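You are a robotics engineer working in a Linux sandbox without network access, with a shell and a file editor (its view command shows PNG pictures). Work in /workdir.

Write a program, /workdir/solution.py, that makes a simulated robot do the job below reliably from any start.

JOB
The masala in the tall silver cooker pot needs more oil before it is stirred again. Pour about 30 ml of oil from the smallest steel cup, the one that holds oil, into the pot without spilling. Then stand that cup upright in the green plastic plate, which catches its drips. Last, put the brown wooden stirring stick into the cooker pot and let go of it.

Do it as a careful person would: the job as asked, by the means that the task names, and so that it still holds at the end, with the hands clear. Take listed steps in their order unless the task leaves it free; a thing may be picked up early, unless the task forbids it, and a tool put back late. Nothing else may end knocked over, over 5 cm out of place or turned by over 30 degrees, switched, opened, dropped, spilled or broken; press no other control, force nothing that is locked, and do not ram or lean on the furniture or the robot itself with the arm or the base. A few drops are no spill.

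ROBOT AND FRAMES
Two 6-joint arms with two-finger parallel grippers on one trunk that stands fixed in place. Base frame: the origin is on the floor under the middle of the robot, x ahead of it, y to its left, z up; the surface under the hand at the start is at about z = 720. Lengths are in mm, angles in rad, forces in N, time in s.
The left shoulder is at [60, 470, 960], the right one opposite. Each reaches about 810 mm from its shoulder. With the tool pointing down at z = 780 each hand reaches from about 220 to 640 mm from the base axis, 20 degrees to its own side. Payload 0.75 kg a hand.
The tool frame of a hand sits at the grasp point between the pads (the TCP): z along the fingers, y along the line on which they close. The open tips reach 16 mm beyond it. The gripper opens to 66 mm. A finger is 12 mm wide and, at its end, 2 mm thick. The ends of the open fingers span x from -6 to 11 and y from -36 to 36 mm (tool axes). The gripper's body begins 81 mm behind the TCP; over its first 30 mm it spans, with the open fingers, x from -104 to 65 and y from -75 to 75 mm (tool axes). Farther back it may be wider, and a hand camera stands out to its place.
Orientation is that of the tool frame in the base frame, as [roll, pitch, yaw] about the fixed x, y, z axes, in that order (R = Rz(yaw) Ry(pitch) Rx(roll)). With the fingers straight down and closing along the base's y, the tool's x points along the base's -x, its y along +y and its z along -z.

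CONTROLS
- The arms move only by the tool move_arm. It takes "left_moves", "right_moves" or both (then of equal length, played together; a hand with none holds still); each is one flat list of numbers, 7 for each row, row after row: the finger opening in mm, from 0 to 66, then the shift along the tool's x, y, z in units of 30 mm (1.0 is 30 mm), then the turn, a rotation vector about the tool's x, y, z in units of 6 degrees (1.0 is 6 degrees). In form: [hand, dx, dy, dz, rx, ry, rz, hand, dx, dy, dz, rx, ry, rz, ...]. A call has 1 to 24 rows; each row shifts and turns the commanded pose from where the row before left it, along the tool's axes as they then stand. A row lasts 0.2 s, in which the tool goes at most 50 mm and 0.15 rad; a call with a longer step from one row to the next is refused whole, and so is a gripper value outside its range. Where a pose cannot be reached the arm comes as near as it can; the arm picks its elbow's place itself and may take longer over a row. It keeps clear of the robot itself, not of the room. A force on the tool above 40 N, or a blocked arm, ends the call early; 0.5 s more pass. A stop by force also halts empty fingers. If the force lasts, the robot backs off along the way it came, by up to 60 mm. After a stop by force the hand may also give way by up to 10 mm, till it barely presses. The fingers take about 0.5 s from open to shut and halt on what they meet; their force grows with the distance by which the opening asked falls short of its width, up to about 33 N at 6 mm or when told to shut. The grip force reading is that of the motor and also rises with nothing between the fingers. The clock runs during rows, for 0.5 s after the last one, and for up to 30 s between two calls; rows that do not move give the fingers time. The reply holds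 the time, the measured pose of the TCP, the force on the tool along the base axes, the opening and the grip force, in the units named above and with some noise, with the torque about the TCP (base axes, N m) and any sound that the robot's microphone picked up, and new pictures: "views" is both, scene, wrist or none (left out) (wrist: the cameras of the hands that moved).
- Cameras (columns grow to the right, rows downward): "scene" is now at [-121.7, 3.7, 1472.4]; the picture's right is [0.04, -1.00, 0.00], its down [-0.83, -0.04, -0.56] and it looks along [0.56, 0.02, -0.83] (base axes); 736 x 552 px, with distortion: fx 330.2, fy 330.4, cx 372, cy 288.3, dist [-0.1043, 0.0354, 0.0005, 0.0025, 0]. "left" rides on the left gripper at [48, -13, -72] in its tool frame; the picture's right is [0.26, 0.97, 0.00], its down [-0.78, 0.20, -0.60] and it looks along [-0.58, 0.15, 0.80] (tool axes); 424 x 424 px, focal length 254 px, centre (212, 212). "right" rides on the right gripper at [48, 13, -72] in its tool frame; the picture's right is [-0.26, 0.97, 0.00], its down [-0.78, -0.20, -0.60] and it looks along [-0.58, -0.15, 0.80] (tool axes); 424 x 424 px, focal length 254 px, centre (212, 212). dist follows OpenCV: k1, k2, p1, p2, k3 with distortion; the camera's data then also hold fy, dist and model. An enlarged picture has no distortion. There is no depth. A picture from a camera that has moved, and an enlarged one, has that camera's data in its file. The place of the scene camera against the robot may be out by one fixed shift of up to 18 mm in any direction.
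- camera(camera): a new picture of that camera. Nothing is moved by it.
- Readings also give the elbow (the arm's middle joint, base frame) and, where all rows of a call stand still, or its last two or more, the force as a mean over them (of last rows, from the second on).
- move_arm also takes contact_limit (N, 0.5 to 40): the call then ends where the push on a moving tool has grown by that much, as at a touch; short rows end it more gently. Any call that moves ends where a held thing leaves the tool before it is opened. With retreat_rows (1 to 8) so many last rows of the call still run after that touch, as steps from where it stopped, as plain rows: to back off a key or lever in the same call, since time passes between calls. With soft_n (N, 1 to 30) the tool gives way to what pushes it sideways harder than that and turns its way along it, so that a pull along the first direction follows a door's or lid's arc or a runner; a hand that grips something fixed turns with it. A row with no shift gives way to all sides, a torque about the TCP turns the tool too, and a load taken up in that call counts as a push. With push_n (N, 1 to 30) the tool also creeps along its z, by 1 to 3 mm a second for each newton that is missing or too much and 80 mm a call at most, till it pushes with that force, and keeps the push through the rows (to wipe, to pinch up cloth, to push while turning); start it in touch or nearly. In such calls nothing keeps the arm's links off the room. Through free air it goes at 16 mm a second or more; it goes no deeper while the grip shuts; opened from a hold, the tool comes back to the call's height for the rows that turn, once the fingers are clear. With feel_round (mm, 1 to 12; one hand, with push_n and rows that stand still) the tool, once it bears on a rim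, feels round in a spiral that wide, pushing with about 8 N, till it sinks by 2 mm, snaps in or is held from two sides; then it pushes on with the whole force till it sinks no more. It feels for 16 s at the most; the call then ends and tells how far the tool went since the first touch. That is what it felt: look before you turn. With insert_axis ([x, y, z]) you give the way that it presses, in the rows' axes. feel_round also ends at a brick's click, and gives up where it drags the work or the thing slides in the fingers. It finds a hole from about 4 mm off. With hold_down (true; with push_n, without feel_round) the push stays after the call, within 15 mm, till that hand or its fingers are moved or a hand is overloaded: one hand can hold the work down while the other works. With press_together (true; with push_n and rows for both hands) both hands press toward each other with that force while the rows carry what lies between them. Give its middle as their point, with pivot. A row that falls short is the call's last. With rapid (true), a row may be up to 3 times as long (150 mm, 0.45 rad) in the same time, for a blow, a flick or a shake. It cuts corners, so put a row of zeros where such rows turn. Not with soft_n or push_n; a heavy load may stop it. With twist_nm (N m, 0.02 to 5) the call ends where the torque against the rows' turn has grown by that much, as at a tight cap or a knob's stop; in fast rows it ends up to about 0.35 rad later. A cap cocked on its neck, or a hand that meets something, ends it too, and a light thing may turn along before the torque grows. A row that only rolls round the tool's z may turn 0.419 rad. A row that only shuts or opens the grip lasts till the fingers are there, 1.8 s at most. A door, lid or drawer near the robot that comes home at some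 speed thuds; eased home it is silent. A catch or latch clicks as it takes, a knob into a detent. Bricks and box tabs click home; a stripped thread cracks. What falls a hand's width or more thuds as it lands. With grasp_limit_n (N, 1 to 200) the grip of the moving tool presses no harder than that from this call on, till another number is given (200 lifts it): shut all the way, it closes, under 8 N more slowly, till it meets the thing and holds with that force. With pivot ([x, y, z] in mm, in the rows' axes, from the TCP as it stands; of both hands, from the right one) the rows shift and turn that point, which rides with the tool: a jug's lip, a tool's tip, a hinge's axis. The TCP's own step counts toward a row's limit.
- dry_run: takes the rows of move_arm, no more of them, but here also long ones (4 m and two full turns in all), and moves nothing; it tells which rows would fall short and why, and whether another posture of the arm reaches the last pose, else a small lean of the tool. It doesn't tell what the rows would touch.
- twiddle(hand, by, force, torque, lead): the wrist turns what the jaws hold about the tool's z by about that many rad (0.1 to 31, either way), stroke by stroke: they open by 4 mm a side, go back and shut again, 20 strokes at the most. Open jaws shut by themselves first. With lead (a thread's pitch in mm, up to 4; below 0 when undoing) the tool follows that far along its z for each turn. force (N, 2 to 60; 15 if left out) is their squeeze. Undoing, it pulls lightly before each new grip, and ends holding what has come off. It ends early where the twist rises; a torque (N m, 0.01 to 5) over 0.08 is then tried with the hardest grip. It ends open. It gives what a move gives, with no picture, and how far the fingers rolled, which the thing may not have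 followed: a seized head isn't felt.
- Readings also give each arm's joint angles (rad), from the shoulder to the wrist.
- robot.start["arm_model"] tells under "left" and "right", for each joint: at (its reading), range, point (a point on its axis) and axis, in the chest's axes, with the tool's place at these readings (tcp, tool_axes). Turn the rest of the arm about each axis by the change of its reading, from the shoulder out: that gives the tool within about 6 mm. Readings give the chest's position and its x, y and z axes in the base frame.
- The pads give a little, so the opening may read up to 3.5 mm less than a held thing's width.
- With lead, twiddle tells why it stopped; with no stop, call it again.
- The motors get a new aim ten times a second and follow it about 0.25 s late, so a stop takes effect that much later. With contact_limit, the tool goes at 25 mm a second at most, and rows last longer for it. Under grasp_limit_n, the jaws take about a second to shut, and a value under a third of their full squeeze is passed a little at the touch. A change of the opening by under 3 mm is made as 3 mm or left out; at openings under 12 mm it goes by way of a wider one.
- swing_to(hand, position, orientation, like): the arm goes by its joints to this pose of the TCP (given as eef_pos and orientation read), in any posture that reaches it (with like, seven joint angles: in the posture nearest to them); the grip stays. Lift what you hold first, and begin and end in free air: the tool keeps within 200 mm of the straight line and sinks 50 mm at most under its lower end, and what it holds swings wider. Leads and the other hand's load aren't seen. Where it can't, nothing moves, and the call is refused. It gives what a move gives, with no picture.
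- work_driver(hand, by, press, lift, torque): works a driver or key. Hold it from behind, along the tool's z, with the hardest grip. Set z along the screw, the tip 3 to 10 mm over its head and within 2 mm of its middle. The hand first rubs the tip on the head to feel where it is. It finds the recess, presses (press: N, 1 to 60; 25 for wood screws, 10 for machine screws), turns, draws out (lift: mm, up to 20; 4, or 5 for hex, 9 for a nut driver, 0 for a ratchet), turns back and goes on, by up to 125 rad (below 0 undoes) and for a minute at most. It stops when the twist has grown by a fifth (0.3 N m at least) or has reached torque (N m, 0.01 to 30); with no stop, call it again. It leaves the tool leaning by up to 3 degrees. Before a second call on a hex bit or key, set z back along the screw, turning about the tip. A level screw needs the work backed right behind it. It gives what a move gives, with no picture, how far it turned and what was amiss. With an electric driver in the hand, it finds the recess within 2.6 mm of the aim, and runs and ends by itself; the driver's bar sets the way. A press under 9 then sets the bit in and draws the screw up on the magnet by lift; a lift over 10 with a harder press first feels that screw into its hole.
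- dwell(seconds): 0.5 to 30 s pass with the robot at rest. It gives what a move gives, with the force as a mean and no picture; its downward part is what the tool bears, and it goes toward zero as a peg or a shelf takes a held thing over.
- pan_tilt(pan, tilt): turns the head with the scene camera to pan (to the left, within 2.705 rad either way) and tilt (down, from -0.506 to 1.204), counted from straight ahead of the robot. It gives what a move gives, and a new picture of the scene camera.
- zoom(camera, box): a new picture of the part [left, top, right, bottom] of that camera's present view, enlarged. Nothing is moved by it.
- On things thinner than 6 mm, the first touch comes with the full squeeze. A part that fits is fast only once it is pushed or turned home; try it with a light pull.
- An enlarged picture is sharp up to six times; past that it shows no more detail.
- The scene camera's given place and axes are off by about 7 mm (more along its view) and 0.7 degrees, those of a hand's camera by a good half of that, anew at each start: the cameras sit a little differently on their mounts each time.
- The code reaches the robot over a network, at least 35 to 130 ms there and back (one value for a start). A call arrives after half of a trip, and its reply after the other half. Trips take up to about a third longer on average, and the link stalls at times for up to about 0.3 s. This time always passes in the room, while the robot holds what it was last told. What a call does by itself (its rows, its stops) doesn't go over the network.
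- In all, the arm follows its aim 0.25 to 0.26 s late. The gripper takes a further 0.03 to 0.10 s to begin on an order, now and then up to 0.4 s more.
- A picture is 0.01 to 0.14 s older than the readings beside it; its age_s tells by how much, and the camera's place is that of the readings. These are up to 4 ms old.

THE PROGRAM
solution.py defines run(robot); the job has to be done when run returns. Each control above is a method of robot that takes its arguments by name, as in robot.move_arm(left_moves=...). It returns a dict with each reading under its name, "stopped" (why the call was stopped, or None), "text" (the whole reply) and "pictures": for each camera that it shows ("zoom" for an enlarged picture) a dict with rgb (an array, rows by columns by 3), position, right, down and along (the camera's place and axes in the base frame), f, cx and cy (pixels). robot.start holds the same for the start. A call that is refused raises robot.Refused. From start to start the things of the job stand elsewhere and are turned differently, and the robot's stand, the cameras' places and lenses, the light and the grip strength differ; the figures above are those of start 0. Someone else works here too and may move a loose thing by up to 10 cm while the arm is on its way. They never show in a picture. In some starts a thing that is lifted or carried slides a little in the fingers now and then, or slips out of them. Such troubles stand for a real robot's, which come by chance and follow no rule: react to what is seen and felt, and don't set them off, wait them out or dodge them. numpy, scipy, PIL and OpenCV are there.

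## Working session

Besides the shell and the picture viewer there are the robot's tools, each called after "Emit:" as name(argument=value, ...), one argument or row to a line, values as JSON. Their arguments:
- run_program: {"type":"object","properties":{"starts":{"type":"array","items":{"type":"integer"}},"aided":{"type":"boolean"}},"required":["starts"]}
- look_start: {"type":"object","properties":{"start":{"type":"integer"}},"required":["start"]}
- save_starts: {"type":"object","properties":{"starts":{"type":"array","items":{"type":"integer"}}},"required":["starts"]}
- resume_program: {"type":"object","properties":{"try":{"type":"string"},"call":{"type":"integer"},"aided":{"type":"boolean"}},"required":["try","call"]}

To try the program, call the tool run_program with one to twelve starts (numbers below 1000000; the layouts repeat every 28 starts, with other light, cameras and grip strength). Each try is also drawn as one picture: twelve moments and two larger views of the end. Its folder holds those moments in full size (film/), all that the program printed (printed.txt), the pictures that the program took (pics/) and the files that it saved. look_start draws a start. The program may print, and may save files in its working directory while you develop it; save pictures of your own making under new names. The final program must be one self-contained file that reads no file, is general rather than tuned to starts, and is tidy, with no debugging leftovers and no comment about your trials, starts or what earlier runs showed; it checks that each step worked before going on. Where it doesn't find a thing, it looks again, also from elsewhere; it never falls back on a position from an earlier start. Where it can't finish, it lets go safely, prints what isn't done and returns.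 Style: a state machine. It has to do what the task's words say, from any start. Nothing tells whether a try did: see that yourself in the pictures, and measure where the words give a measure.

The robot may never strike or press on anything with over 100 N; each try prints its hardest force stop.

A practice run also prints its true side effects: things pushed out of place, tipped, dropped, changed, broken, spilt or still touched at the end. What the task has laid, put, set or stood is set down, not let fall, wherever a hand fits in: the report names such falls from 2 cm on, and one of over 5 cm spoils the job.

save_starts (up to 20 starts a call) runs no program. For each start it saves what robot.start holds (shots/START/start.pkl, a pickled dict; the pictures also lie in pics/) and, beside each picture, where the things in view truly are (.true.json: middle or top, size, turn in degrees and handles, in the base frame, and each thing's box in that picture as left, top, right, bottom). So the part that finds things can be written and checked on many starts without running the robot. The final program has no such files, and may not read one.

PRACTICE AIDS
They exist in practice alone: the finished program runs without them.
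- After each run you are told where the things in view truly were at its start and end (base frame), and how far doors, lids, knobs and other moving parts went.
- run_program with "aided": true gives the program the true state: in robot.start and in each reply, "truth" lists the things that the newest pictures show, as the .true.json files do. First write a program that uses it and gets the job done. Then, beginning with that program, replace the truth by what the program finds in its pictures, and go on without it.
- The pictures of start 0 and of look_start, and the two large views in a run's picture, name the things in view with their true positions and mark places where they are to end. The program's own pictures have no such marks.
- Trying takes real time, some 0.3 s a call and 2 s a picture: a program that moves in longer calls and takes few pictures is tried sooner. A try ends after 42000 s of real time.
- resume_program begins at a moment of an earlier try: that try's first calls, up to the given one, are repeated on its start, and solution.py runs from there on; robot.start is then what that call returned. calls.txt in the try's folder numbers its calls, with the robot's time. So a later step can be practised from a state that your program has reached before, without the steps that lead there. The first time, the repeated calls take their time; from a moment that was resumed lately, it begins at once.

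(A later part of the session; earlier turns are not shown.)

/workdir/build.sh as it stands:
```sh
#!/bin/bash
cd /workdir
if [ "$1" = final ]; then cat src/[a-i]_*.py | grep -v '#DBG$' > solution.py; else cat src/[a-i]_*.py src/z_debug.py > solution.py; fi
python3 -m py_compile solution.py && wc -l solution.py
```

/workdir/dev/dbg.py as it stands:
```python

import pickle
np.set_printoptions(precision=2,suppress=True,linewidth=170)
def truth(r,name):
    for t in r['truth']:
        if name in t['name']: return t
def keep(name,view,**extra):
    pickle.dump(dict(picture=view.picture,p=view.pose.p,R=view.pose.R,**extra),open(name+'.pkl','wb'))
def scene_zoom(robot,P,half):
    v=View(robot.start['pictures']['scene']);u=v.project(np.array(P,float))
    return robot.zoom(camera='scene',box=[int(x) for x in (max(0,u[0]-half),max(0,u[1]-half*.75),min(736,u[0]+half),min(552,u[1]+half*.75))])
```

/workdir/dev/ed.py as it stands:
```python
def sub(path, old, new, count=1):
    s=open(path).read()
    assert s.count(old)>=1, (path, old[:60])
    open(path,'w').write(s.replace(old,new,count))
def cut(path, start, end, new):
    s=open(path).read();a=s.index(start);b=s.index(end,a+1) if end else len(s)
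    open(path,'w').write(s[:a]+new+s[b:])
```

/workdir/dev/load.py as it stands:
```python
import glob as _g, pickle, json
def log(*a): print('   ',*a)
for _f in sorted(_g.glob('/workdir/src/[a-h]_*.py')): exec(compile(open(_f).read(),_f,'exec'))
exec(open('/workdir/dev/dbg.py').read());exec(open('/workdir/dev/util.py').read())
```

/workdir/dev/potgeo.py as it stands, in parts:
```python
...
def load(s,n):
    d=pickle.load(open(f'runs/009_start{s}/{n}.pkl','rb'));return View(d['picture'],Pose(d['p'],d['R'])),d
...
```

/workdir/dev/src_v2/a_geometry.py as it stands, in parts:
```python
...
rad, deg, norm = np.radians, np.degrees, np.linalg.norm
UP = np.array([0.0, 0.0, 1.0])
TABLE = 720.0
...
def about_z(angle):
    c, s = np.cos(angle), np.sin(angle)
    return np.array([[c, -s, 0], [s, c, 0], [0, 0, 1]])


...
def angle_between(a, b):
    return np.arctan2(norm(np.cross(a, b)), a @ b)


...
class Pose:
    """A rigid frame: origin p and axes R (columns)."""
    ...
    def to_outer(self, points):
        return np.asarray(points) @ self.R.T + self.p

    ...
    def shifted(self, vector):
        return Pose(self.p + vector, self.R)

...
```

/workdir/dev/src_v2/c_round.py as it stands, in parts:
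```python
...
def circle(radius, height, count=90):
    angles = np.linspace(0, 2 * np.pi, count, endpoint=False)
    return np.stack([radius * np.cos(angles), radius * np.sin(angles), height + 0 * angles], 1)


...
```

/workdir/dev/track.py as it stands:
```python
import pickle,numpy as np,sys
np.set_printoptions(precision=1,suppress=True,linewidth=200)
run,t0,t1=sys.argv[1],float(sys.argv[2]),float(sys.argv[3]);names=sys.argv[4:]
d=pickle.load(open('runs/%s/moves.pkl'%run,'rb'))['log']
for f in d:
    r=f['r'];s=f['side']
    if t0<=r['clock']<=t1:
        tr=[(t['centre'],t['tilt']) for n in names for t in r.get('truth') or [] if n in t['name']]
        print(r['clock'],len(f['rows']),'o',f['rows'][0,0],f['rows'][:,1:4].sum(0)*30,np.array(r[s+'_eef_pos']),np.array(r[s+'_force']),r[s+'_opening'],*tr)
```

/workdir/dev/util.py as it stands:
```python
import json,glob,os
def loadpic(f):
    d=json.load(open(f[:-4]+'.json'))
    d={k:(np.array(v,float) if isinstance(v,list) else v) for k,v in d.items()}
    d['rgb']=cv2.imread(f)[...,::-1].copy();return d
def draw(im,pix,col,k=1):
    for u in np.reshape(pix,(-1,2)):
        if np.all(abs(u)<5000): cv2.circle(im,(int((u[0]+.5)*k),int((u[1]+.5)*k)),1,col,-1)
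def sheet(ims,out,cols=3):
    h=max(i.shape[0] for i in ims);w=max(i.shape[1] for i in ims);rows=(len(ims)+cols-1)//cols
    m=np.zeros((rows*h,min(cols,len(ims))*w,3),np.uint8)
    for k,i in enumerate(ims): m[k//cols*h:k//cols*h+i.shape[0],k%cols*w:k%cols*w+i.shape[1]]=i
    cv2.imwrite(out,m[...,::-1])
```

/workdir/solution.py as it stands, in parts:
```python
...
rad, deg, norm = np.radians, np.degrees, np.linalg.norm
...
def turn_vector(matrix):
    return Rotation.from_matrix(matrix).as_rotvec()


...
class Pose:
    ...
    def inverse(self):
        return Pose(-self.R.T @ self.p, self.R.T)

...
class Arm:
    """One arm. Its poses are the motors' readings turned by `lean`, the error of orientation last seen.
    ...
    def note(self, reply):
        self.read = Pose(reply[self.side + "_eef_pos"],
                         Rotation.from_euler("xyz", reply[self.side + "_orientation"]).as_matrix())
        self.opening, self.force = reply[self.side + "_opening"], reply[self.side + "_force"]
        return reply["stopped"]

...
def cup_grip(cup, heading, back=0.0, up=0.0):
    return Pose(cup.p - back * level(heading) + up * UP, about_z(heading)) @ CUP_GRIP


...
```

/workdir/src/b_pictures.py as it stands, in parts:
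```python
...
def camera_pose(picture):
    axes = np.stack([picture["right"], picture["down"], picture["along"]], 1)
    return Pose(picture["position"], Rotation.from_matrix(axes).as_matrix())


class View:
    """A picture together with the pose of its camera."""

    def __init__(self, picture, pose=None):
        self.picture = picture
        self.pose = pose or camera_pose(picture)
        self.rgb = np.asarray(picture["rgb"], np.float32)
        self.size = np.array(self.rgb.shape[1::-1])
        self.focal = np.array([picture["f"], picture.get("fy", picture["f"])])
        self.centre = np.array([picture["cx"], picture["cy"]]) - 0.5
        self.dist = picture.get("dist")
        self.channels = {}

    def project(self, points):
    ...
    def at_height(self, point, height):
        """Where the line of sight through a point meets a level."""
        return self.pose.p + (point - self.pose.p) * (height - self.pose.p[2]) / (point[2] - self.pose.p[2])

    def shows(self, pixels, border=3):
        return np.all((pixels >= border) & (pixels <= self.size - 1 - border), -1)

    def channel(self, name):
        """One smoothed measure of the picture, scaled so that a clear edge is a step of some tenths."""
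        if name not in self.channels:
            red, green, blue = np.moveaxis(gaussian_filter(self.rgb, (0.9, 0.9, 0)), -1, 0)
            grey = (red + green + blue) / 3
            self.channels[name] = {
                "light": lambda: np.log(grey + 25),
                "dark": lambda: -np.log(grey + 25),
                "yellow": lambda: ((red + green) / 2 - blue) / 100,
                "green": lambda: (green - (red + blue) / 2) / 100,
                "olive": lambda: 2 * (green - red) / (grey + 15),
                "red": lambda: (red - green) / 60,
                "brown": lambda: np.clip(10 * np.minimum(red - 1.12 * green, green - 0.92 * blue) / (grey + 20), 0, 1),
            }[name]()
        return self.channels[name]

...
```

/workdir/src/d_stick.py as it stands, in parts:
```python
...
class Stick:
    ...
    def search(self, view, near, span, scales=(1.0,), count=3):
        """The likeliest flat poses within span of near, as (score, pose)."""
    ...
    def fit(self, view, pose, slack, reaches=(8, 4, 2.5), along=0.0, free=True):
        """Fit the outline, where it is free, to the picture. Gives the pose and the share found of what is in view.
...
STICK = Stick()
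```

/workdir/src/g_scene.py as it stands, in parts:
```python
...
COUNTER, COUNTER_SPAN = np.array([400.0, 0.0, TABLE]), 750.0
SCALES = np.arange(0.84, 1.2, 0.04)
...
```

```bash
cd /workdir && cat > dev/wide1.py <<'EOF'
exec(open('/workdir/dev/load.py').read())
import sys,re
from multiprocessing import Pool
def log(*a): pass
KEY={'CUP':'small oil cup','POT':'pressure cooker pot','PLATE':'green plastic plate','STICK':'wooden stirring stick'}
def truth(start):
    T={t['name']:t for t in json.load(open('/workdir/shots/%d/pics/000_scene.true.json'%(start%28)))['things']}
    return T
def files():
    out={}
    for d in sorted(glob.glob('/workdir/runs/01[0-9]_start*')):
        s=int(d.split('start')[-1]); f=sorted(glob.glob(d+'/pics/*_scene.png'))
        if len(f)>1: out[s]=f[1]
    for d in glob.glob('/workdir/shots/*'):
        s=int(d.split('/')[-1]); out.setdefault(s,d+'/pics/000_scene.png')
    return sorted(out.items())
def work(item):
    s,f=item; v=View(loadpic(f)); T=truth(s); res={}
    for k in sys.argv[1:]:
        kind=globals()[k]
        if KEY[k] not in T: continue
        c=np.array(T[KEY[k]]['centre']); sh=np.array([60,470 if k=='STICK' else -470])
        found=kind.search(v,COUNTER,COUNTER_SPAN,count=12)
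        tr=[(i,sc) for i,(sc,p) in enumerate(found) if norm(p.p[:2]-c[:2])<50]
        fl=[(sc,p.p[:2].round().tolist()) for sc,p in found if norm(p.p[:2]-c[:2])>=50 and p.p[0]>150 and norm(p.p[:2]-sh)<780]
        res[k]=(tr[0] if tr else (99,0),fl[0] if fl else (0,0))
    return s,'runs' in f,res
if __name__=='__main__':
  with Pool(2) as P:
    for s,run,res in P.imap(work,files()):
        print(s,'R' if run else 's',' | '.join('%s r%d %.2f f%.2f'%(k,a[0],a[1],b[0])+(' %s'%b[1] if a[0] else '') for k,(a,b) in res.items()),flush=True)
EOF
OMP_NUM_THREADS=1 timeout 550 python3 dev/wide1.py CUP STICK POT PLATE > dev/wide1.txt; wc -l dev/wide1.txt; grep -v "CUP r0 0.[5-9].*STICK r0 0.[4-9].*POT r0 0.[3-9].*PLATE r0" dev/wide1.txt | cut -c1-170
```

```text
80 dev/wide1.txt
0 R CUP r0 0.45 f0.20 | STICK r0 0.83 f0.58 | POT r0 0.67 f0.56 | PLATE r0 0.90 f0.14
2 R CUP r0 0.39 f0.20 | STICK r0 0.82 f0.42 | POT r0 0.67 f0.51 | PLATE r0 0.92 f0.17
3 R CUP r0 0.45 f0.19 | STICK r0 0.84 f0.43 | POT r0 0.67 f0.27 | PLATE r0 0.90 f0.18
4 R CUP r0 0.51 f0.17 | STICK r1 0.48 f0.37 [400.0, 592.0] | POT r0 0.74 f0.38 | PLATE r0 0.91 f0.28
8 R CUP r0 0.45 f0.24 | STICK r0 0.76 f0.44 | POT r0 0.75 f0.38 | PLATE r0 0.91 f0.32
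15 s CUP r0 0.42 f0.19 | STICK r0 0.88 f0.43 | POT r0 0.69 f0.30 | PLATE r0 0.91 f0.22
19 s CUP r0 0.46 f0.23 | STICK r0 0.80 f0.45 | POT r0 0.73 f0.24 | PLATE r0 0.92 f0.15
20 R CUP r0 0.47 f0.21 | STICK r0 0.86 f0.42 | POT r0 0.78 f0.39 | PLATE r0 0.91 f0.26
22 R CUP r0 0.44 f0.20 | STICK r1 0.54 f0.36 [420.0, 625.0] | POT r0 0.69 f0.21 | PLATE r0 0.89 f0.24
23 s CUP r0 0.38 f0.21 | STICK r0 0.85 f0.43 | POT r0 0.67 f0.42 | PLATE r0 0.92 f0.18
25 s CUP r0 0.34 f0.26 | STICK r0 0.88 f0.42 | POT r0 0.69 f0.45 | PLATE r0 0.91 f0.20
43 R CUP r0 0.32 f0.18 | STICK r0 0.72 f0.44 | POT r0 0.74 f0.40 | PLATE r0 0.92 f0.26
45 R CUP r0 0.47 f0.24 | STICK r0 0.85 f0.42 | POT r0 0.77 f0.41 | PLATE r0 0.92 f0.23
47 R CUP r0 0.45 f0.20 | STICK r0 0.85 f0.41 | POT r0 0.75 f0.36 | PLATE r0 0.92 f0.23
51 R CUP r0 0.46 f0.23 | STICK r99 0.00 f0.00 0 | POT r0 0.76 f0.46 | PLATE r0 0.91 f0.22
53 R CUP r0 0.46 f0.20 | STICK r0 0.92 f0.51 | POT r0 0.66 f0.56 | PLATE r0 0.91 f0.00
1001 s CUP r0 0.45 f0.23 | STICK r1 0.55 f0.37 [552.0, 40.0] | POT r0 0.81 f0.31 | PLATE r0 0.90 f0.24
1002 s CUP r0 0.50 f0.20 | STICK r2 0.51 f0.41 [485.0, 610.0] | POT r0 0.77 f0.38 | PLATE r0 0.90 f0.24
1003 s CUP r0 0.31 f0.16 | STICK r0 0.81 f0.43 | POT r0 0.71 f0.47 | PLATE r0 0.89 f0.21
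1005 s CUP r0 0.45 f0.21 | STICK r0 0.90 f0.43 | POT r0 0.77 f0.28 | PLATE r0 0.91 f0.33
1011 s CUP r0 0.34 f0.17 | STICK r0 0.74 f0.42 | POT r0 0.73 f0.45 | PLATE r0 0.91 f0.26
1012 s CUP r0 0.37 f0.21 | STICK r0 0.72 f0.38 | POT r0 0.73 f0.28 | PLATE r0 0.92 f0.25
1023 s CUP r0 0.42 f0.21 | STICK r0 0.85 f0.44 | POT r0 0.67 f0.23 | PLATE r0 0.92 f0.24
1024 s CUP r0 0.43 f0.17 | STICK r0 0.87 f0.42 | POT r0 0.67 f0.32 | PLATE r0 0.90 f0.23
1025 s CUP r0 0.48 f0.23 | STICK r0 0.81 f0.42 | POT r0 0.74 f0.40 | PLATE r0 0.91 f0.23
1027 s CUP r0 0.27 f0.16 | STICK r0 0.84 f0.41 | POT r0 0.66 f0.44 | PLATE r0 0.91 f0.17
1030 s CUP r0 0.45 f0.20 | STICK r0 0.62 f0.40 | POT r0 0.67 f0.41 | PLATE r0 0.92 f0.28
1031 s CUP r0 0.42 f0.20 | STICK r0 0.86 f0.42 | POT r0 0.68 f0.37 | PLATE r0 0.92 f0.25
1032 s CUP r0 0.49 f0.18 | STICK r0 0.57 f0.41 | POT r0 0.75 f0.44 | PLATE r0 0.91 f0.25
1033 s CUP r0 0.39 f0.24 | STICK r0 0.90 f0.42 | POT r0 0.64 f0.32 | PLATE r0 0.91 f0.29
1037 s CUP r0 0.49 f0.20 | STICK r0 0.81 f0.39 | POT r0 0.71 f0.23 | PLATE r0 0.91 f0.27
1038 s CUP r0 0.47 f0.23 | STICK r0 0.69 f0.40 | POT r0 0.73 f0.28 | PLATE r0 0.92 f0.27
1039 s CUP r0 0.47 f0.19 | STICK r0 0.91 f0.43 | POT r0 0.75 f0.36 | PLATE r0 0.92 f0.33
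```

```bash
cd /workdir && cat > dev/wide2.py <<'EOF'
import sys; sys.argv=['x']
exec(open('/workdir/dev/wide1.py').read().split('def work')[0])
rows=[]
for s,f in files():
    pic=loadpic(f); v=View(pic); T=truth(s)
    if KEY['STICK'] not in T: continue
    t=T[KEY['STICK']]; P=Pose(t['centre'],about_z(rad(t['yaw'])))
    img=gaussian_filter(v.rgb,(.9,.9,0)); med=np.median(img.reshape(-1,3),0)
    g=img.mean(2,keepdims=True); cast=np.median((img/(g+1)).reshape(-1,3),0)
    red=img[...,0]/cast[0]-img[...,1]/cast[1]
    best=None
    for dx,dy in product(range(-40,41,3),repeat=2):
        px=v.project(P.shifted([dx,dy,0]).to_outer(np.outer(np.linspace(-90,90,20),[1,0,0])))
        sc=np.minimum(map_coordinates(red,[px[:,1],px[:,0]],order=1),30).sum()
        if best is None or sc>best[0]: best=(sc,px)
    px=best[1]; col=np.array([np.median(map_coordinates(img[...,c],[px[:,1],px[:,0]],order=1)) for c in range(3)])
    w=col/cast
    rows.append((s,*cast,*col,(col[0]-1.12*col[1])/(col.mean()+20),(col[1]-.92*col[2])/(col.mean()+20),w[0]/w[1],w[1]/w[2]))
rows=np.array(rows);np.set_printoptions(precision=2,suppress=True,linewidth=200)
print(rows[np.argsort(np.minimum(rows[:,7],rows[:,8]))][:10]);print(rows.min(0));print(np.median(rows,0));print(rows.max(0))
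EOF
python3 dev/wide2.py
```

```text
[[  24.      1.      1.      0.99  139.13  103.07   75.62    0.19    0.27    1.35    1.35]
 [1027.      0.95    1.01    1.    104.53   74.92   53.86    0.21    0.26    1.49    1.37]
 [1037.      0.97    1.      0.99  103.62   73.91   52.66    0.22    0.26    1.45    1.39]
 [1030.      0.97    1.      0.99  125.26   88.79   60.87    0.23    0.29    1.45    1.44]
 [1036.      0.98    0.99    0.99  127.94   90.12   64.05    0.24    0.27    1.43    1.41]
 [   6.      0.98    0.98    0.99  104.21   69.7    50.83    0.28    0.24    1.51    1.38]
 [  18.      0.97    0.99    0.99  103.44   70.48   51.42    0.26    0.24    1.5     1.37]
 [  49.      0.98    1.01    0.98  128.22   89.86   61.08    0.24    0.3     1.46    1.42]
 [   9.      0.99    0.99    0.99  112.16   75.61   55.03    0.27    0.25    1.47    1.37]
 [  47.      0.94    1.      1.02  107.73   74.37   53.81    0.25    0.25    1.53    1.41]]
[  0.     0.94   0.91   0.73 101.24  66.81  42.72   0.19   0.24   1.35   1.33]
[528.     1.01   1.     0.95 122.17  79.63  53.73   0.31   0.29   1.49   1.41]
[1040.      1.33    1.01    1.02  171.21  112.18   76.29    0.7     0.34    1.57    1.49]
```

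```bash
cd /workdir && cp -r src dev/src_v3 && python3 - <<'EOF'
exec(open('dev/ed.py').read())
B='src/b_pictures.py'
sub(B,'''class View:
''','''def balanced(rgb):
    """The picture without its colour cast, most of it being grey counter, steel or robot."""
    rgb = np.asarray(rgb, np.float32)
    sample = gaussian_filter(rgb, (2, 2, 0))[::4, ::4].reshape(-1, 3) + 1
    return rgb / np.median(sample / sample.mean(1, keepdims=True), 0)


class View:
''')
sub(B,'self.rgb = np.asarray(picture["rgb"], np.float32)','self.rgb = balanced(picture["rgb"])')
sub(B,'np.clip(10 * np.minimum(red - 1.12 * green, green - 0.92 * blue) / (grey + 20), 0, 1)','np.clip(8 * np.minimum(red - 1.15 * green, green - blue) / (grey + 20), 0, 1)')
EOF
OMP_NUM_THREADS=1 timeout 550 python3 dev/wide1.py STICK > dev/wide1.txt; python3 - <<'EOF'
import re,numpy as np
r=np.array([[float(x) for x in re.match(r'(\d+) . STICK r(\d+) ([\d.]+) f([-\d.]+)',l).groups()] for l in open('/workdir/dev/wide1.txt') if 'STICK' in l])
print(len(r),'ranks',np.bincount(r[:,1].astype(int)));print(r[np.argsort(r[:,2])][:6]);print('false max',r[:,3].max())
EOF
```

```text
80 ranks [80]
[[4.000e+00 0.000e+00 6.300e-01 3.700e-01]
 [1.030e+03 0.000e+00 6.400e-01 3.900e-01]
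 [1.002e+03 0.000e+00 6.900e-01 3.800e-01]
 [7.000e+00 0.000e+00 7.100e-01 4.300e-01]
 [1.015e+03 0.000e+00 7.200e-01 4.400e-01]
 [2.200e+01 0.000e+00 7.400e-01 3.800e-01]]
false max 0.52
```

```bash
cd /workdir && cat > dev/rec1.py <<'EOF'
# shares of true and false candidates in zooms and first hand looks
import sys; sys.argv=['x']
exec(open('/workdir/dev/wide1.py').read().split('def work')[0])
def work(d):
    s=int(d.split('start')[-1]); T=truth(s); out=[]
    zs=sorted(glob.glob(d+'/pics/*_zoom.png')); rs=sorted(glob.glob(d+'/pics/*_right.png'))
    first=rs[1].split('/')[-1][:3]
    fs=[z for z in zs if z.split('/')[-1][:3]<first][:7]+[rs[1]]
    for f in fs:
        v=View(loadpic(f)); hand='right' in f
        for k in ('CUP','POT','PLATE'):
            kind=globals()[k]; c=np.array(T[KEY[k]]['centre'],float)
            mid=v.at_height(v.pose.p+v.pose.R@np.r_[(v.size/2-v.centre)/v.focal,1],TABLE+kind.height/2); mid[2]=TABLE
            for sc,g in kind.search(v,mid,170,SCALES if hand else (1.0,),count=3):
                if sc<0.12: continue
                pose,sh=kind.fit(v,g,reaches=(10,5,2.5),lean=rad(3))
                ok=angle_between(pose.axis,UP)<rad(14) and abs(pose.p-g.p)[2]<70
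                place=v.at_height(pose.to_outer(kind.height*UP),g.p[2]+kind.height)
                inview=v.shows(v.project(Pose([*place[:2],g.p[2]]).to_outer(circle(kind.radius,kind.height)))).mean()
                out.append((k,s,f.split('/')[-1],hand,float(norm(place[:2]-c[:2])),ok,inview,sh,sc,place))
    return out
if __name__=='__main__':
    ds={int(d.split('start')[-1]):d for d in sorted(glob.glob('/workdir/runs/01[0-9]_start*'))}
    with Pool(2) as P: R=sum(P.map(work,list(ds.values())),[])
    pickle.dump(R,open('/workdir/dev/rec1.pkl','wb'))
EOF
OMP_NUM_THREADS=1 timeout 570 python3 dev/rec1.py; cat > dev/rec2.py <<'EOF'
import pickle,numpy as np
np.set_printoptions(precision=2,suppress=True,linewidth=200)
R=pickle.load(open('/workdir/dev/rec1.pkl','rb'))
for k,n in (('CUP',2),('POT',3),('PLATE',1)):
    best={}
    for r in R:
        if r[0]==k and r[4]<40 and r[5] and r[6]>0.95:
            key=(r[1],r[2])
            if key not in best or r[7][:n].mean()>best[key][7][:n].mean(): best[key]=r
    tr=sorted(best.values(),key=lambda r:r[7][:n].mean()); fl=sorted([r for r in R if r[0]==k and r[4]>=45 and r[5]],key=lambda r:-r[7][:n].mean())
    print(k,len(tr),len(fl))
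    for r in tr[:6]: print('  T',r[1],r[2],r[7],'%.2f'%r[8],'d%.0f'%r[4])
    for r in fl[:6]: print('  F',r[1],r[2],r[7],'%.2f'%r[8],r[9].round())
EOF
python3 dev/rec2.py
```

```text
CUP 59 185
  T 44 015_right.png [0.47 0.72 1.  ] 0.74 d1
  T 51 019_right.png [0.58 0.66 1.  ] 0.67 d10
  T 51 014_zoom.png [0.61 0.67 0.07] 0.63 d14
  T 53 013_zoom.png [0.61 0.67 0.04] 0.65 d16
  T 47 018_right.png [0.61 0.68 1.  ] 0.70 d3
  T 2 011_zoom.png [0.64 0.68 0.21] 0.71 d9
  F 47 018_right.png [0.38 0.39 0.11] 0.33 [516. -39. 811.]
  F 55 006_zoom.png [0.4  0.37 0.18] 0.23 [464.   6. 782.]
  F 13 006_zoom.png [0.41 0.3  0.14] 0.23 [435.  64. 782.]
  F 55 006_zoom.png [0.41 0.29 0.02] 0.25 [449. -50. 782.]
  F 1 006_zoom.png [0.44 0.24 0.12] 0.24 [469.  32. 782.]
  F 11 006_zoom.png [0.34 0.34 0.07] 0.21 [354.  95. 782.]
POT 26 202
  T 43 006_zoom.png [0.47 0.44 0.91 0.39] 0.77 d21
  T 55 006_zoom.png [0.46 0.48 0.9  0.33] 0.70 d22
  T 42 006_zoom.png [0.47 0.49 0.89 0.33] 0.73 d9
  T 0 007_zoom.png [0.42 0.51 0.92 0.38] 0.65 d19
  T 1 006_zoom.png [0.44 0.47 0.94 0.36] 0.75 d13
  T 47 006_zoom.png [0.47 0.49 0.9  0.34] 0.71 d13
  F 0 006_zoom.png [0.23 0.52 0.   0.01] 0.58 [ 635. -360.  855.]
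  F 22 015_right.png [0.14 0.17 0.07 0.13] 0.14 [ 412. -182.  830.]
  F 11 006_zoom.png [0.1  0.11 0.12 0.03] 0.14 [416. 146. 855.]
  F 45 006_zoom.png [0.1  0.13 0.09 0.02] 0.15 [511. -55. 855.]
  F 45 006_zoom.png [0.12 0.13 0.07 0.04] 0.15 [458. 199. 855.]
  F 2 018_right.png [0.11 0.07 0.12 0.17] 0.17 [ 416. -189.  850.]
PLATE 42 67
  T 20 015_right.png [0.03] 0.21 d15
  T 6 015_right.png [0.06] 0.19 d36
  T 3 015_right.png [0.39] 0.60 d36
  T 1 015_right.png [0.51] 0.45 d29
  T 11 015_right.png [0.56] 0.46 d25
  T 49 015_right.png [0.56] 0.52 d6
  F 51 011_zoom.png [0.4] 0.26 [ 677. -704.  739.]
  F 51 019_right.png [0.32] 0.29 [423.  30. 705.]
  F 10 006_zoom.png [0.29] 0.23 [377. -16. 739.]
  F 46 006_zoom.png [0.26] 0.30 [316.  13. 739.]
  F 49 006_zoom.png [0.26] 0.19 [323. 150. 739.]
  F 52 006_zoom.png [0.26] 0.24 [348. -97. 739.]
```

```bash
cd /workdir && python3 - <<'EOF'
exec(open('dev/load.py').read())
fs=sorted(glob.glob('runs/016_start51/pics/*right.png'))[1:41]
ims=[]
for f in fs:
    im=cv2.resize(cv2.imread(f)[...,::-1],(160,160),interpolation=cv2.INTER_AREA).copy()
    cv2.putText(im,f.split('/')[-1][:3]+' z%d'%loadpic(f)['position'][2],(2,155),0,0.45,(255,255,0),1);ims.append(im)
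sheet(ims,'dev/tmp.png',8)
EOF
awk '$2>118 && $2<175' runs/016_start54/calls.txt | cut -c1-60 | awk '{printf "%s:%s:%s ",$1,$2,substr($4,1,4)}'; echo; for f in runs/016_start54/pics/*right.json; do python3 -c "
import json,sys
print('$f'[-14:-11],json.load(open('$f'))['position'],end='; ')"; done | cut -c600-1500
```

```text
86:118.1:move 87:119.0:move 88:120.6:move 89:122.1:move 90:123.7:move 91:125.2:move 92:126.8:move 93:128.3:move 94:129.9:move 95:131.4:move 96:133.0:move 97:134.5:move 98:136.1:move 99:137.6:move 100:138.8:move 101:139.5:move 102:140.3:move 103:141.1:move 104:142.0:move 105:142.1:came 106:142.5:came 107:143.6:move 108:143.6:came 109:143.7:zoom 110:143.8:zoom 111:143.9:zoom 112:145.5:move 113:145.6:came 114:147.1:move 115:148.3:move 116:148.3:zoom 117:148.4:zoom 118:151.0:dwel 119:151.1:came 120:151.6:zoom 121:153.2:move 122:153.2:came 123:153.6:zoom 124:153.7:zoom 125:156.3:dwel 126:156.4:came 127:158.2:move 128:159.3:move 129:160.4:move 130:161.6:move 131:162.8:move 132:163.9:move 133:165.1:move 134:166.2:move 135:167.4:move 136:168.5:move 137:169.7:move 138:170.8:move 139:172.2:move 140:172.9:move 141:173.7:move 
.4, 864.5]; 098 [298.3, -385.3, 864.3]; 125 [296.3, -384.5, 865.2]; 126 [296.3, -384.4, 865.3]; 133 [294.3, -382.8, 896.8]; 139 [291.0, -384.3, 905.3]; 143 [296.9, -385.0, 867.4]; 147 [297.0, -384.9, 867.3]; 
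```

View /workdir/dev/tmp.png

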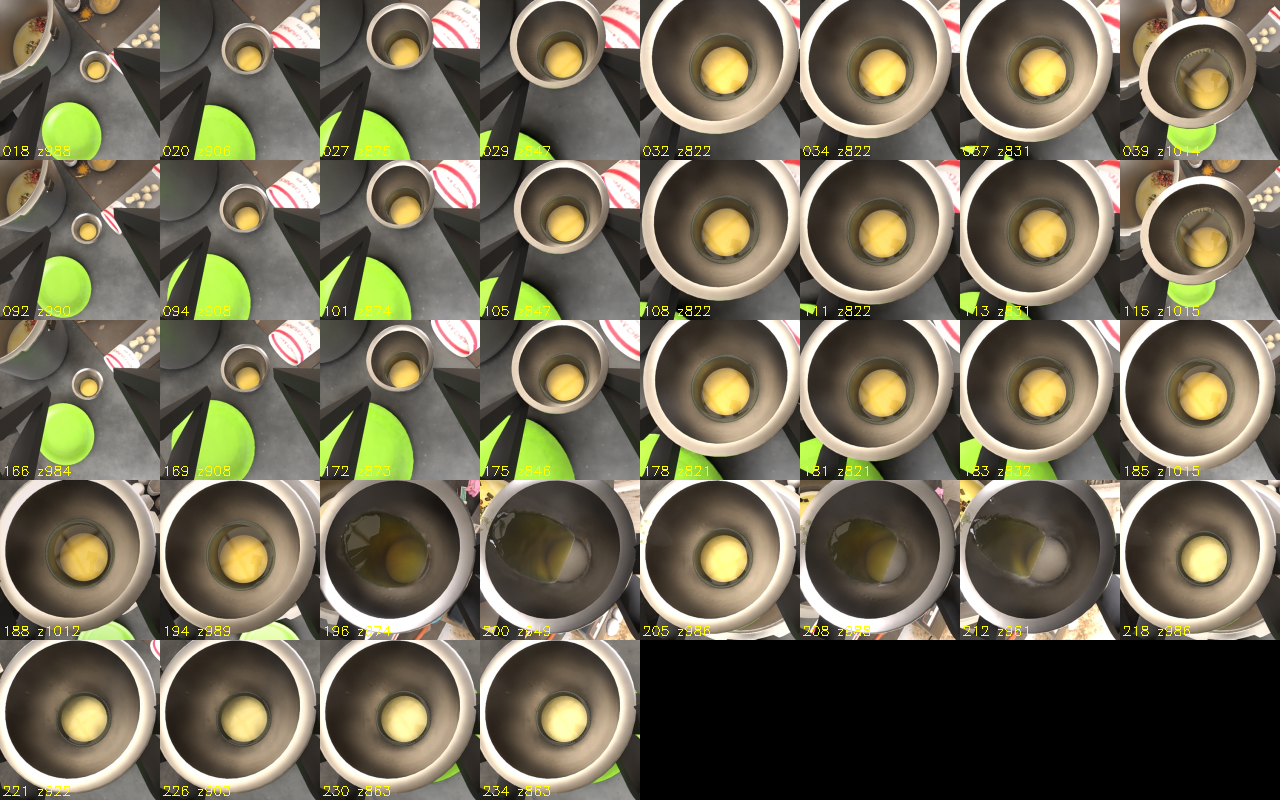

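```bash
cd /workdir && grep "plan reach" runs/017_start54/printed.txt | tr '\n' ';'; echo; python3 dev/track.py 017_start54 100 135 "oil cup" | cut -c1-130; python3 - <<'EOF'
import pickle,numpy as np
d=pickle.load(open('/workdir/runs/017_start54/moves.pkl','rb'))['log']
print([e['r']['right_joint angles'] for e in d if 120<e['r']['clock']<123])
EOF
sed -n '80,88p' runs/016_start54/calls.txt | cut -c1-80; ls runs/016_start54/pics | grep png | sed -n '48,66p' | tr '\n' ' '
```

```text
plan reach the cup's place ease 0.92 cost 0.06;plan reach the cup's place ease 0.96 cost 0.04;plan reach the cup's place ease 0.96 cost 0.00;
104.3 5 o 0.0 [-22.3   8.   32.2] [ 291.4 -369.5  777.8] [-7.1 -1.   9.2] 52.1 ([301.0, -369.0, 789.0], 1)
108.4 3 o 0.0 [-3.1 -1.4  8.1] [ 291.6 -366.7  770.2] [-7.9 -1.3 10.1] 52.1 ([301.0, -366.0, 781.0], 1)
109.1 1 o 0.0 [-1.8 -2.8 -1.2] [ 292.6 -365.9  770.6] [3.9 1.4 4.7] 52.1 ([302.0, -366.0, 781.0], 1)
109.9 1 o 0.0 [-2.3 -3.6 -1.5] [ 293.2 -366.2  770.9] [ 4.4 -0.7  5.9] 52.1 ([302.0, -366.0, 782.0], 1)
110.6 1 o 0.0 [-2.6 -4.1 -1.8] [ 293.  -366.1  770.9] [ 4.9 -0.2  5.1] 52.1 ([302.0, -366.0, 782.0], 1)
111.4 1 o 0.0 [-2.5 -3.9 -1.7] [ 292.8 -366.1  770.9] [4.5 0.3 3.9] 52.1 ([302.0, -366.0, 782.0], 1)
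112.5 3 o 0.0 [-1.8  0.1  2.4] [ 292.2 -366.1  768.8] [ 2.8 -0.9  8. ] 52.1 ([302.0, -366.0, 779.0], 1)
113.7 3 o 0.0 [-1.8  0.1  2.4] [ 290.9 -366.   764.9] [ 0.4 -0.7  8.3] 52.1 ([300.0, -366.0, 776.0], 1)
114.8 3 o 0.0 [-1.8  0.1  2.4] [ 289.6 -366.1  761.4] [-2.4 -0.4  8.9] 52.1 ([299.0, -366.0, 772.0], 1)
116.0 3 o 0.0 [-1.8  0.1  2.4] [ 289.1 -365.9  759.2] [-3.2 -0.3  8.6] 52.1 ([299.0, -366.0, 770.0], 1)
117.2 3 o 0.0 [-1.8  0.1  2.4] [ 288.3 -366.2  755.8] [-4.8 -0.6 10.5] 52.1 ([298.0, -366.0, 766.0], 1)
118.3 3 o 0.0 [-1.8  0.1  2.4] [ 287.3 -366.   752.8] [-5.5 -0.4 10.3] 52.1 ([297.0, -366.0, 763.0], 1)
119.5 3 o 0.0 [-1.8  0.1  2.4] [ 287.1 -366.   750.2] [-4.4 -0.3  9.7] 52.1 ([297.0, -366.0, 761.0], 1)
120.6 3 o 0.0 [-1.8  0.1  2.4] [ 287.1 -366.1  748.3] [-5.   0.2 10.4] 52.1 ([297.0, -366.0, 759.0], 1)
121.8 3 o 0.0 [-1.8  0.1  2.4] [ 287.1 -365.8  746.1] [-5.6 -1.  10.8] 52.1 ([297.0, -367.0, 756.0], 1)
122.9 3 o 0.0 [-1.8  0.2  2.4] [ 288.1 -365.4  744.1] [-6.5 -2.7 16.4] 52.1 ([297.0, -366.0, 755.0], 0)
124.5 3 o 0.0 [-1.8  0.1  2.4] [ 288.8 -364.9  741.8] [-5.2 -2.2 13.6] 51.5 ([298.0, -366.0, 755.0], 0)
125.6 3 o 0.0 [-1.8  0.1  2.4] [ 289.4 -364.5  739.4] [-4.9  1.6 17.6] 51.2 ([298.0, -366.0, 755.0], 0)
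127.0 4 o 0.0 [ 3.  -0.2 -3.9] [ 288.8 -364.7  739.2] [-3.   1.  -7.5] 51.0 ([298.0, -366.0, 755.0], 0)
127.7 1 o 0.0 [ 0.9 -0.1 -1.2] [ 288.4 -364.8  739.3] [ -2.5   1.4 -11.2] 51.0 ([297.0, -366.0, 755.0], 0)
128.4 1 o 0.0 [ 0.9 -0.1 -1.2] [ 288.3 -364.8  739.3] [-1.8  1.3 -9.7] 51.0 ([297.0, -366.0, 755.0], 0)
129.2 1 o 0.0 [ 0.9 -0.1 -1.2] [ 288.3 -364.9  739.3] [ -0.8   2.6 -10.6] 51.0 ([297.0, -366.0, 755.0], 0)
129.9 1 o 0.0 [ 0.9 -0.1 -1.2] [ 287.4 -365.2  739.6] [  0.2   1.5 -15.1] 51.0 ([297.0, -367.0, 756.0], 1)
130.7 1 o 0.0 [ 0.9 -0.1 -1.2] [ 287.2 -365.3  739.7] [ -0.1   1.1 -14.8] 51.0 ([296.0, -367.0, 756.0], 1)
131.4 1 o 0.0 [ 0.9 -0.1 -1.2] [ 288.  -365.8  741.1] [  3.9   0.  -16. ] 51.0 ([297.0, -367.0, 757.0], 1)
133.6 5 o 66.0 [0. 0. 0.] [ 287.9 -365.8  741. ] [-0.5 -0.8  0.9] 66.1 ([297.0, -367.0, 755.0], 0)
134.4 7 o 66.0 [ -0.9  -1.6 -70. ] [ 290.7 -366.4  742.1] [ 6.4 -0.8  1.6] 66.1 ([297.0, -367.0, 755.0], 0)
[[0.017, 0.44, 0.0, 2.773, 2.243, 0.696, -0.01], [0.017, 0.452, 0.0, 2.772, 2.253, 0.702, -0.021], [0.017, 0.468, 0.0, 2.766, 2.265, 0.716, -0.038]]
80 111.2 s zoom
81 113.8 s dwell
82 113.8 s camera
83 115.2 s move_arm
84 116.2 s move_arm
85 117.1 s move_arm
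86 118.1 s move_arm
87 119.0 s move_arm
88 120.6 s move_arm
131_zoom.png 133_right.png 136_zoom.png 137_zoom.png 139_right.png 140_zoom.png 143_right.png 144_zoom.png 145_zoom.png 147_right.png 171_zoom.png 172_zoom.png 173_zoom.png 176_left.png 179_zoom.png 180_zoom.png 181_scene.png 182_zoom.png 185_left.png 
```

```bash
cd /workdir && awk '$2>130 && $2<137' runs/017_start54/calls.txt | cut -c1-70; ./build.sh >/dev/null; cat >> solution.py <<'EOF'

def run(robot):
    r = robot.dwell(seconds=0.5)
    arm = Arm.__new__(Arm); arm.robot, arm.side, arm.sign, arm.lean = robot, "right", 1, np.eye(3)
    arm.shoulder = np.array([60., -470, 960]); arm.note(r)
    print(robot.dry_run(right_moves=[66, 0, 0, -10 / 30, 0, 0, 0] * 7)["text"][:900])
    def ask(poses):
        rows, last = [], arm.read
        for pose in poses:
            step = last.inverse() @ pose; last = pose
            rows += [66, *(step.p / 30), *(deg(turn_vector(step.R)) / 6)]
        return robot.dry_run(right_moves=[float(v) for v in rows])["text"]
    import re
    for off in (12, 28, 44, 60):
        out = []
        for az in (24, 50):
            R = about_z(rad(az))
            poses = [arm.read.shifted([40, 20, 100]), cup_grip(Pose(arm.shoulder * [1, 1, 0] + R @ [360, 0, 800]), rad(az + off))]
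            poses += [cup_grip(Pose(arm.shoulder * [1, 1, 0] + R @ [d, 0, 723]), rad(az + off)) for d in range(360, 150, -10)]
            open("dry_%d_%d.txt" % (off, az), "w").write(ask(poses))
EOF
```

```text
104 130.7 s move_arm
105 131.4 s move_arm
106 133.6 s move_arm
107 134.4 s move_arm
108 136.7 s move_arm
```

```bash
cd /workdir && ls && wc -l src/* && cat build.sh && tail -40 solution.py
```

```text
__pycache__
build.sh
dev
pics
runs
shots
solution.py
src
start0
  107 src/a_geometry.py
   86 src/b_pictures.py
  124 src/c_round.py
  145 src/d_stick.py
   75 src/e_oil.py
  290 src/f_arm.py
   57 src/g_scene.py
  131 src/h_plans.py
  531 src/i_job.py
   36 src/z_debug.py
 1582 total
#!/bin/bash
cd /workdir
if [ "$1" = final ]; then cat src/[a-i]_*.py | grep -v '#DBG$' > solution.py; else cat src/[a-i]_*.py src/z_debug.py > solution.py; fi
python3 -m py_compile solution.py && wc -l solution.py
_LOG = []
def _track(robot):
    class Spy:
        Refused = robot.Refused
        start = robot.start
        def __getattr__(self, name): return getattr(robot, name)
        def move_arm(self, **kw):
            r = robot.move_arm(**kw)
            for side in ("left", "right"):
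                if side + "_moves" in kw:
                    _LOG.append(dict(side=side, rows=np.reshape(kw[side + "_moves"], (-1, 7)), opts={k: v for k, v in kw.items() if "moves" not in k},
                                     r={k: v for k, v in r.items() if k not in ("pictures", "text")}))
            return r
    return Spy()
_run = run
def run(robot):
    try:
        _run(_track(robot))
    finally:
        pickle.dump(dict(start={k: v for k, v in robot.start.items() if k != "pictures"}, log=_LOG), open("moves.pkl", "wb"))

def run(robot):
    r = robot.dwell(seconds=0.5)
    arm = Arm.__new__(Arm); arm.robot, arm.side, arm.sign, arm.lean = robot, "right", 1, np.eye(3)
    arm.shoulder = np.array([60., -470, 960]); arm.note(r)
    print(robot.dry_run(right_moves=[66, 0, 0, -10 / 30, 0, 0, 0] * 7)["text"][:900])
    def ask(poses):
        rows, last = [], arm.read
        for pose in poses:
            step = last.inverse() @ pose; last = pose
            rows += [66, *(step.p / 30), *(deg(turn_vector(step.R)) / 6)]
        return robot.dry_run(right_moves=[float(v) for v in rows])["text"]
    import re
    for off in (12, 28, 44, 60):
        out = []
        for az in (24, 50):
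            R = about_z(rad(az))
            poses = [arm.read.shifted([40, 20, 100]), cup_grip(Pose(arm.shoulder * [1, 1, 0] + R @ [360, 0, 800]), rad(az + off))]
            poses += [cup_grip(Pose(arm.shoulder * [1, 1, 0] + R @ [d, 0, 723]), rad(az + off)) for d in range(360, 150, -10)]
            open("dry_%d_%d.txt" % (off, az), "w").write(ask(poses))
```

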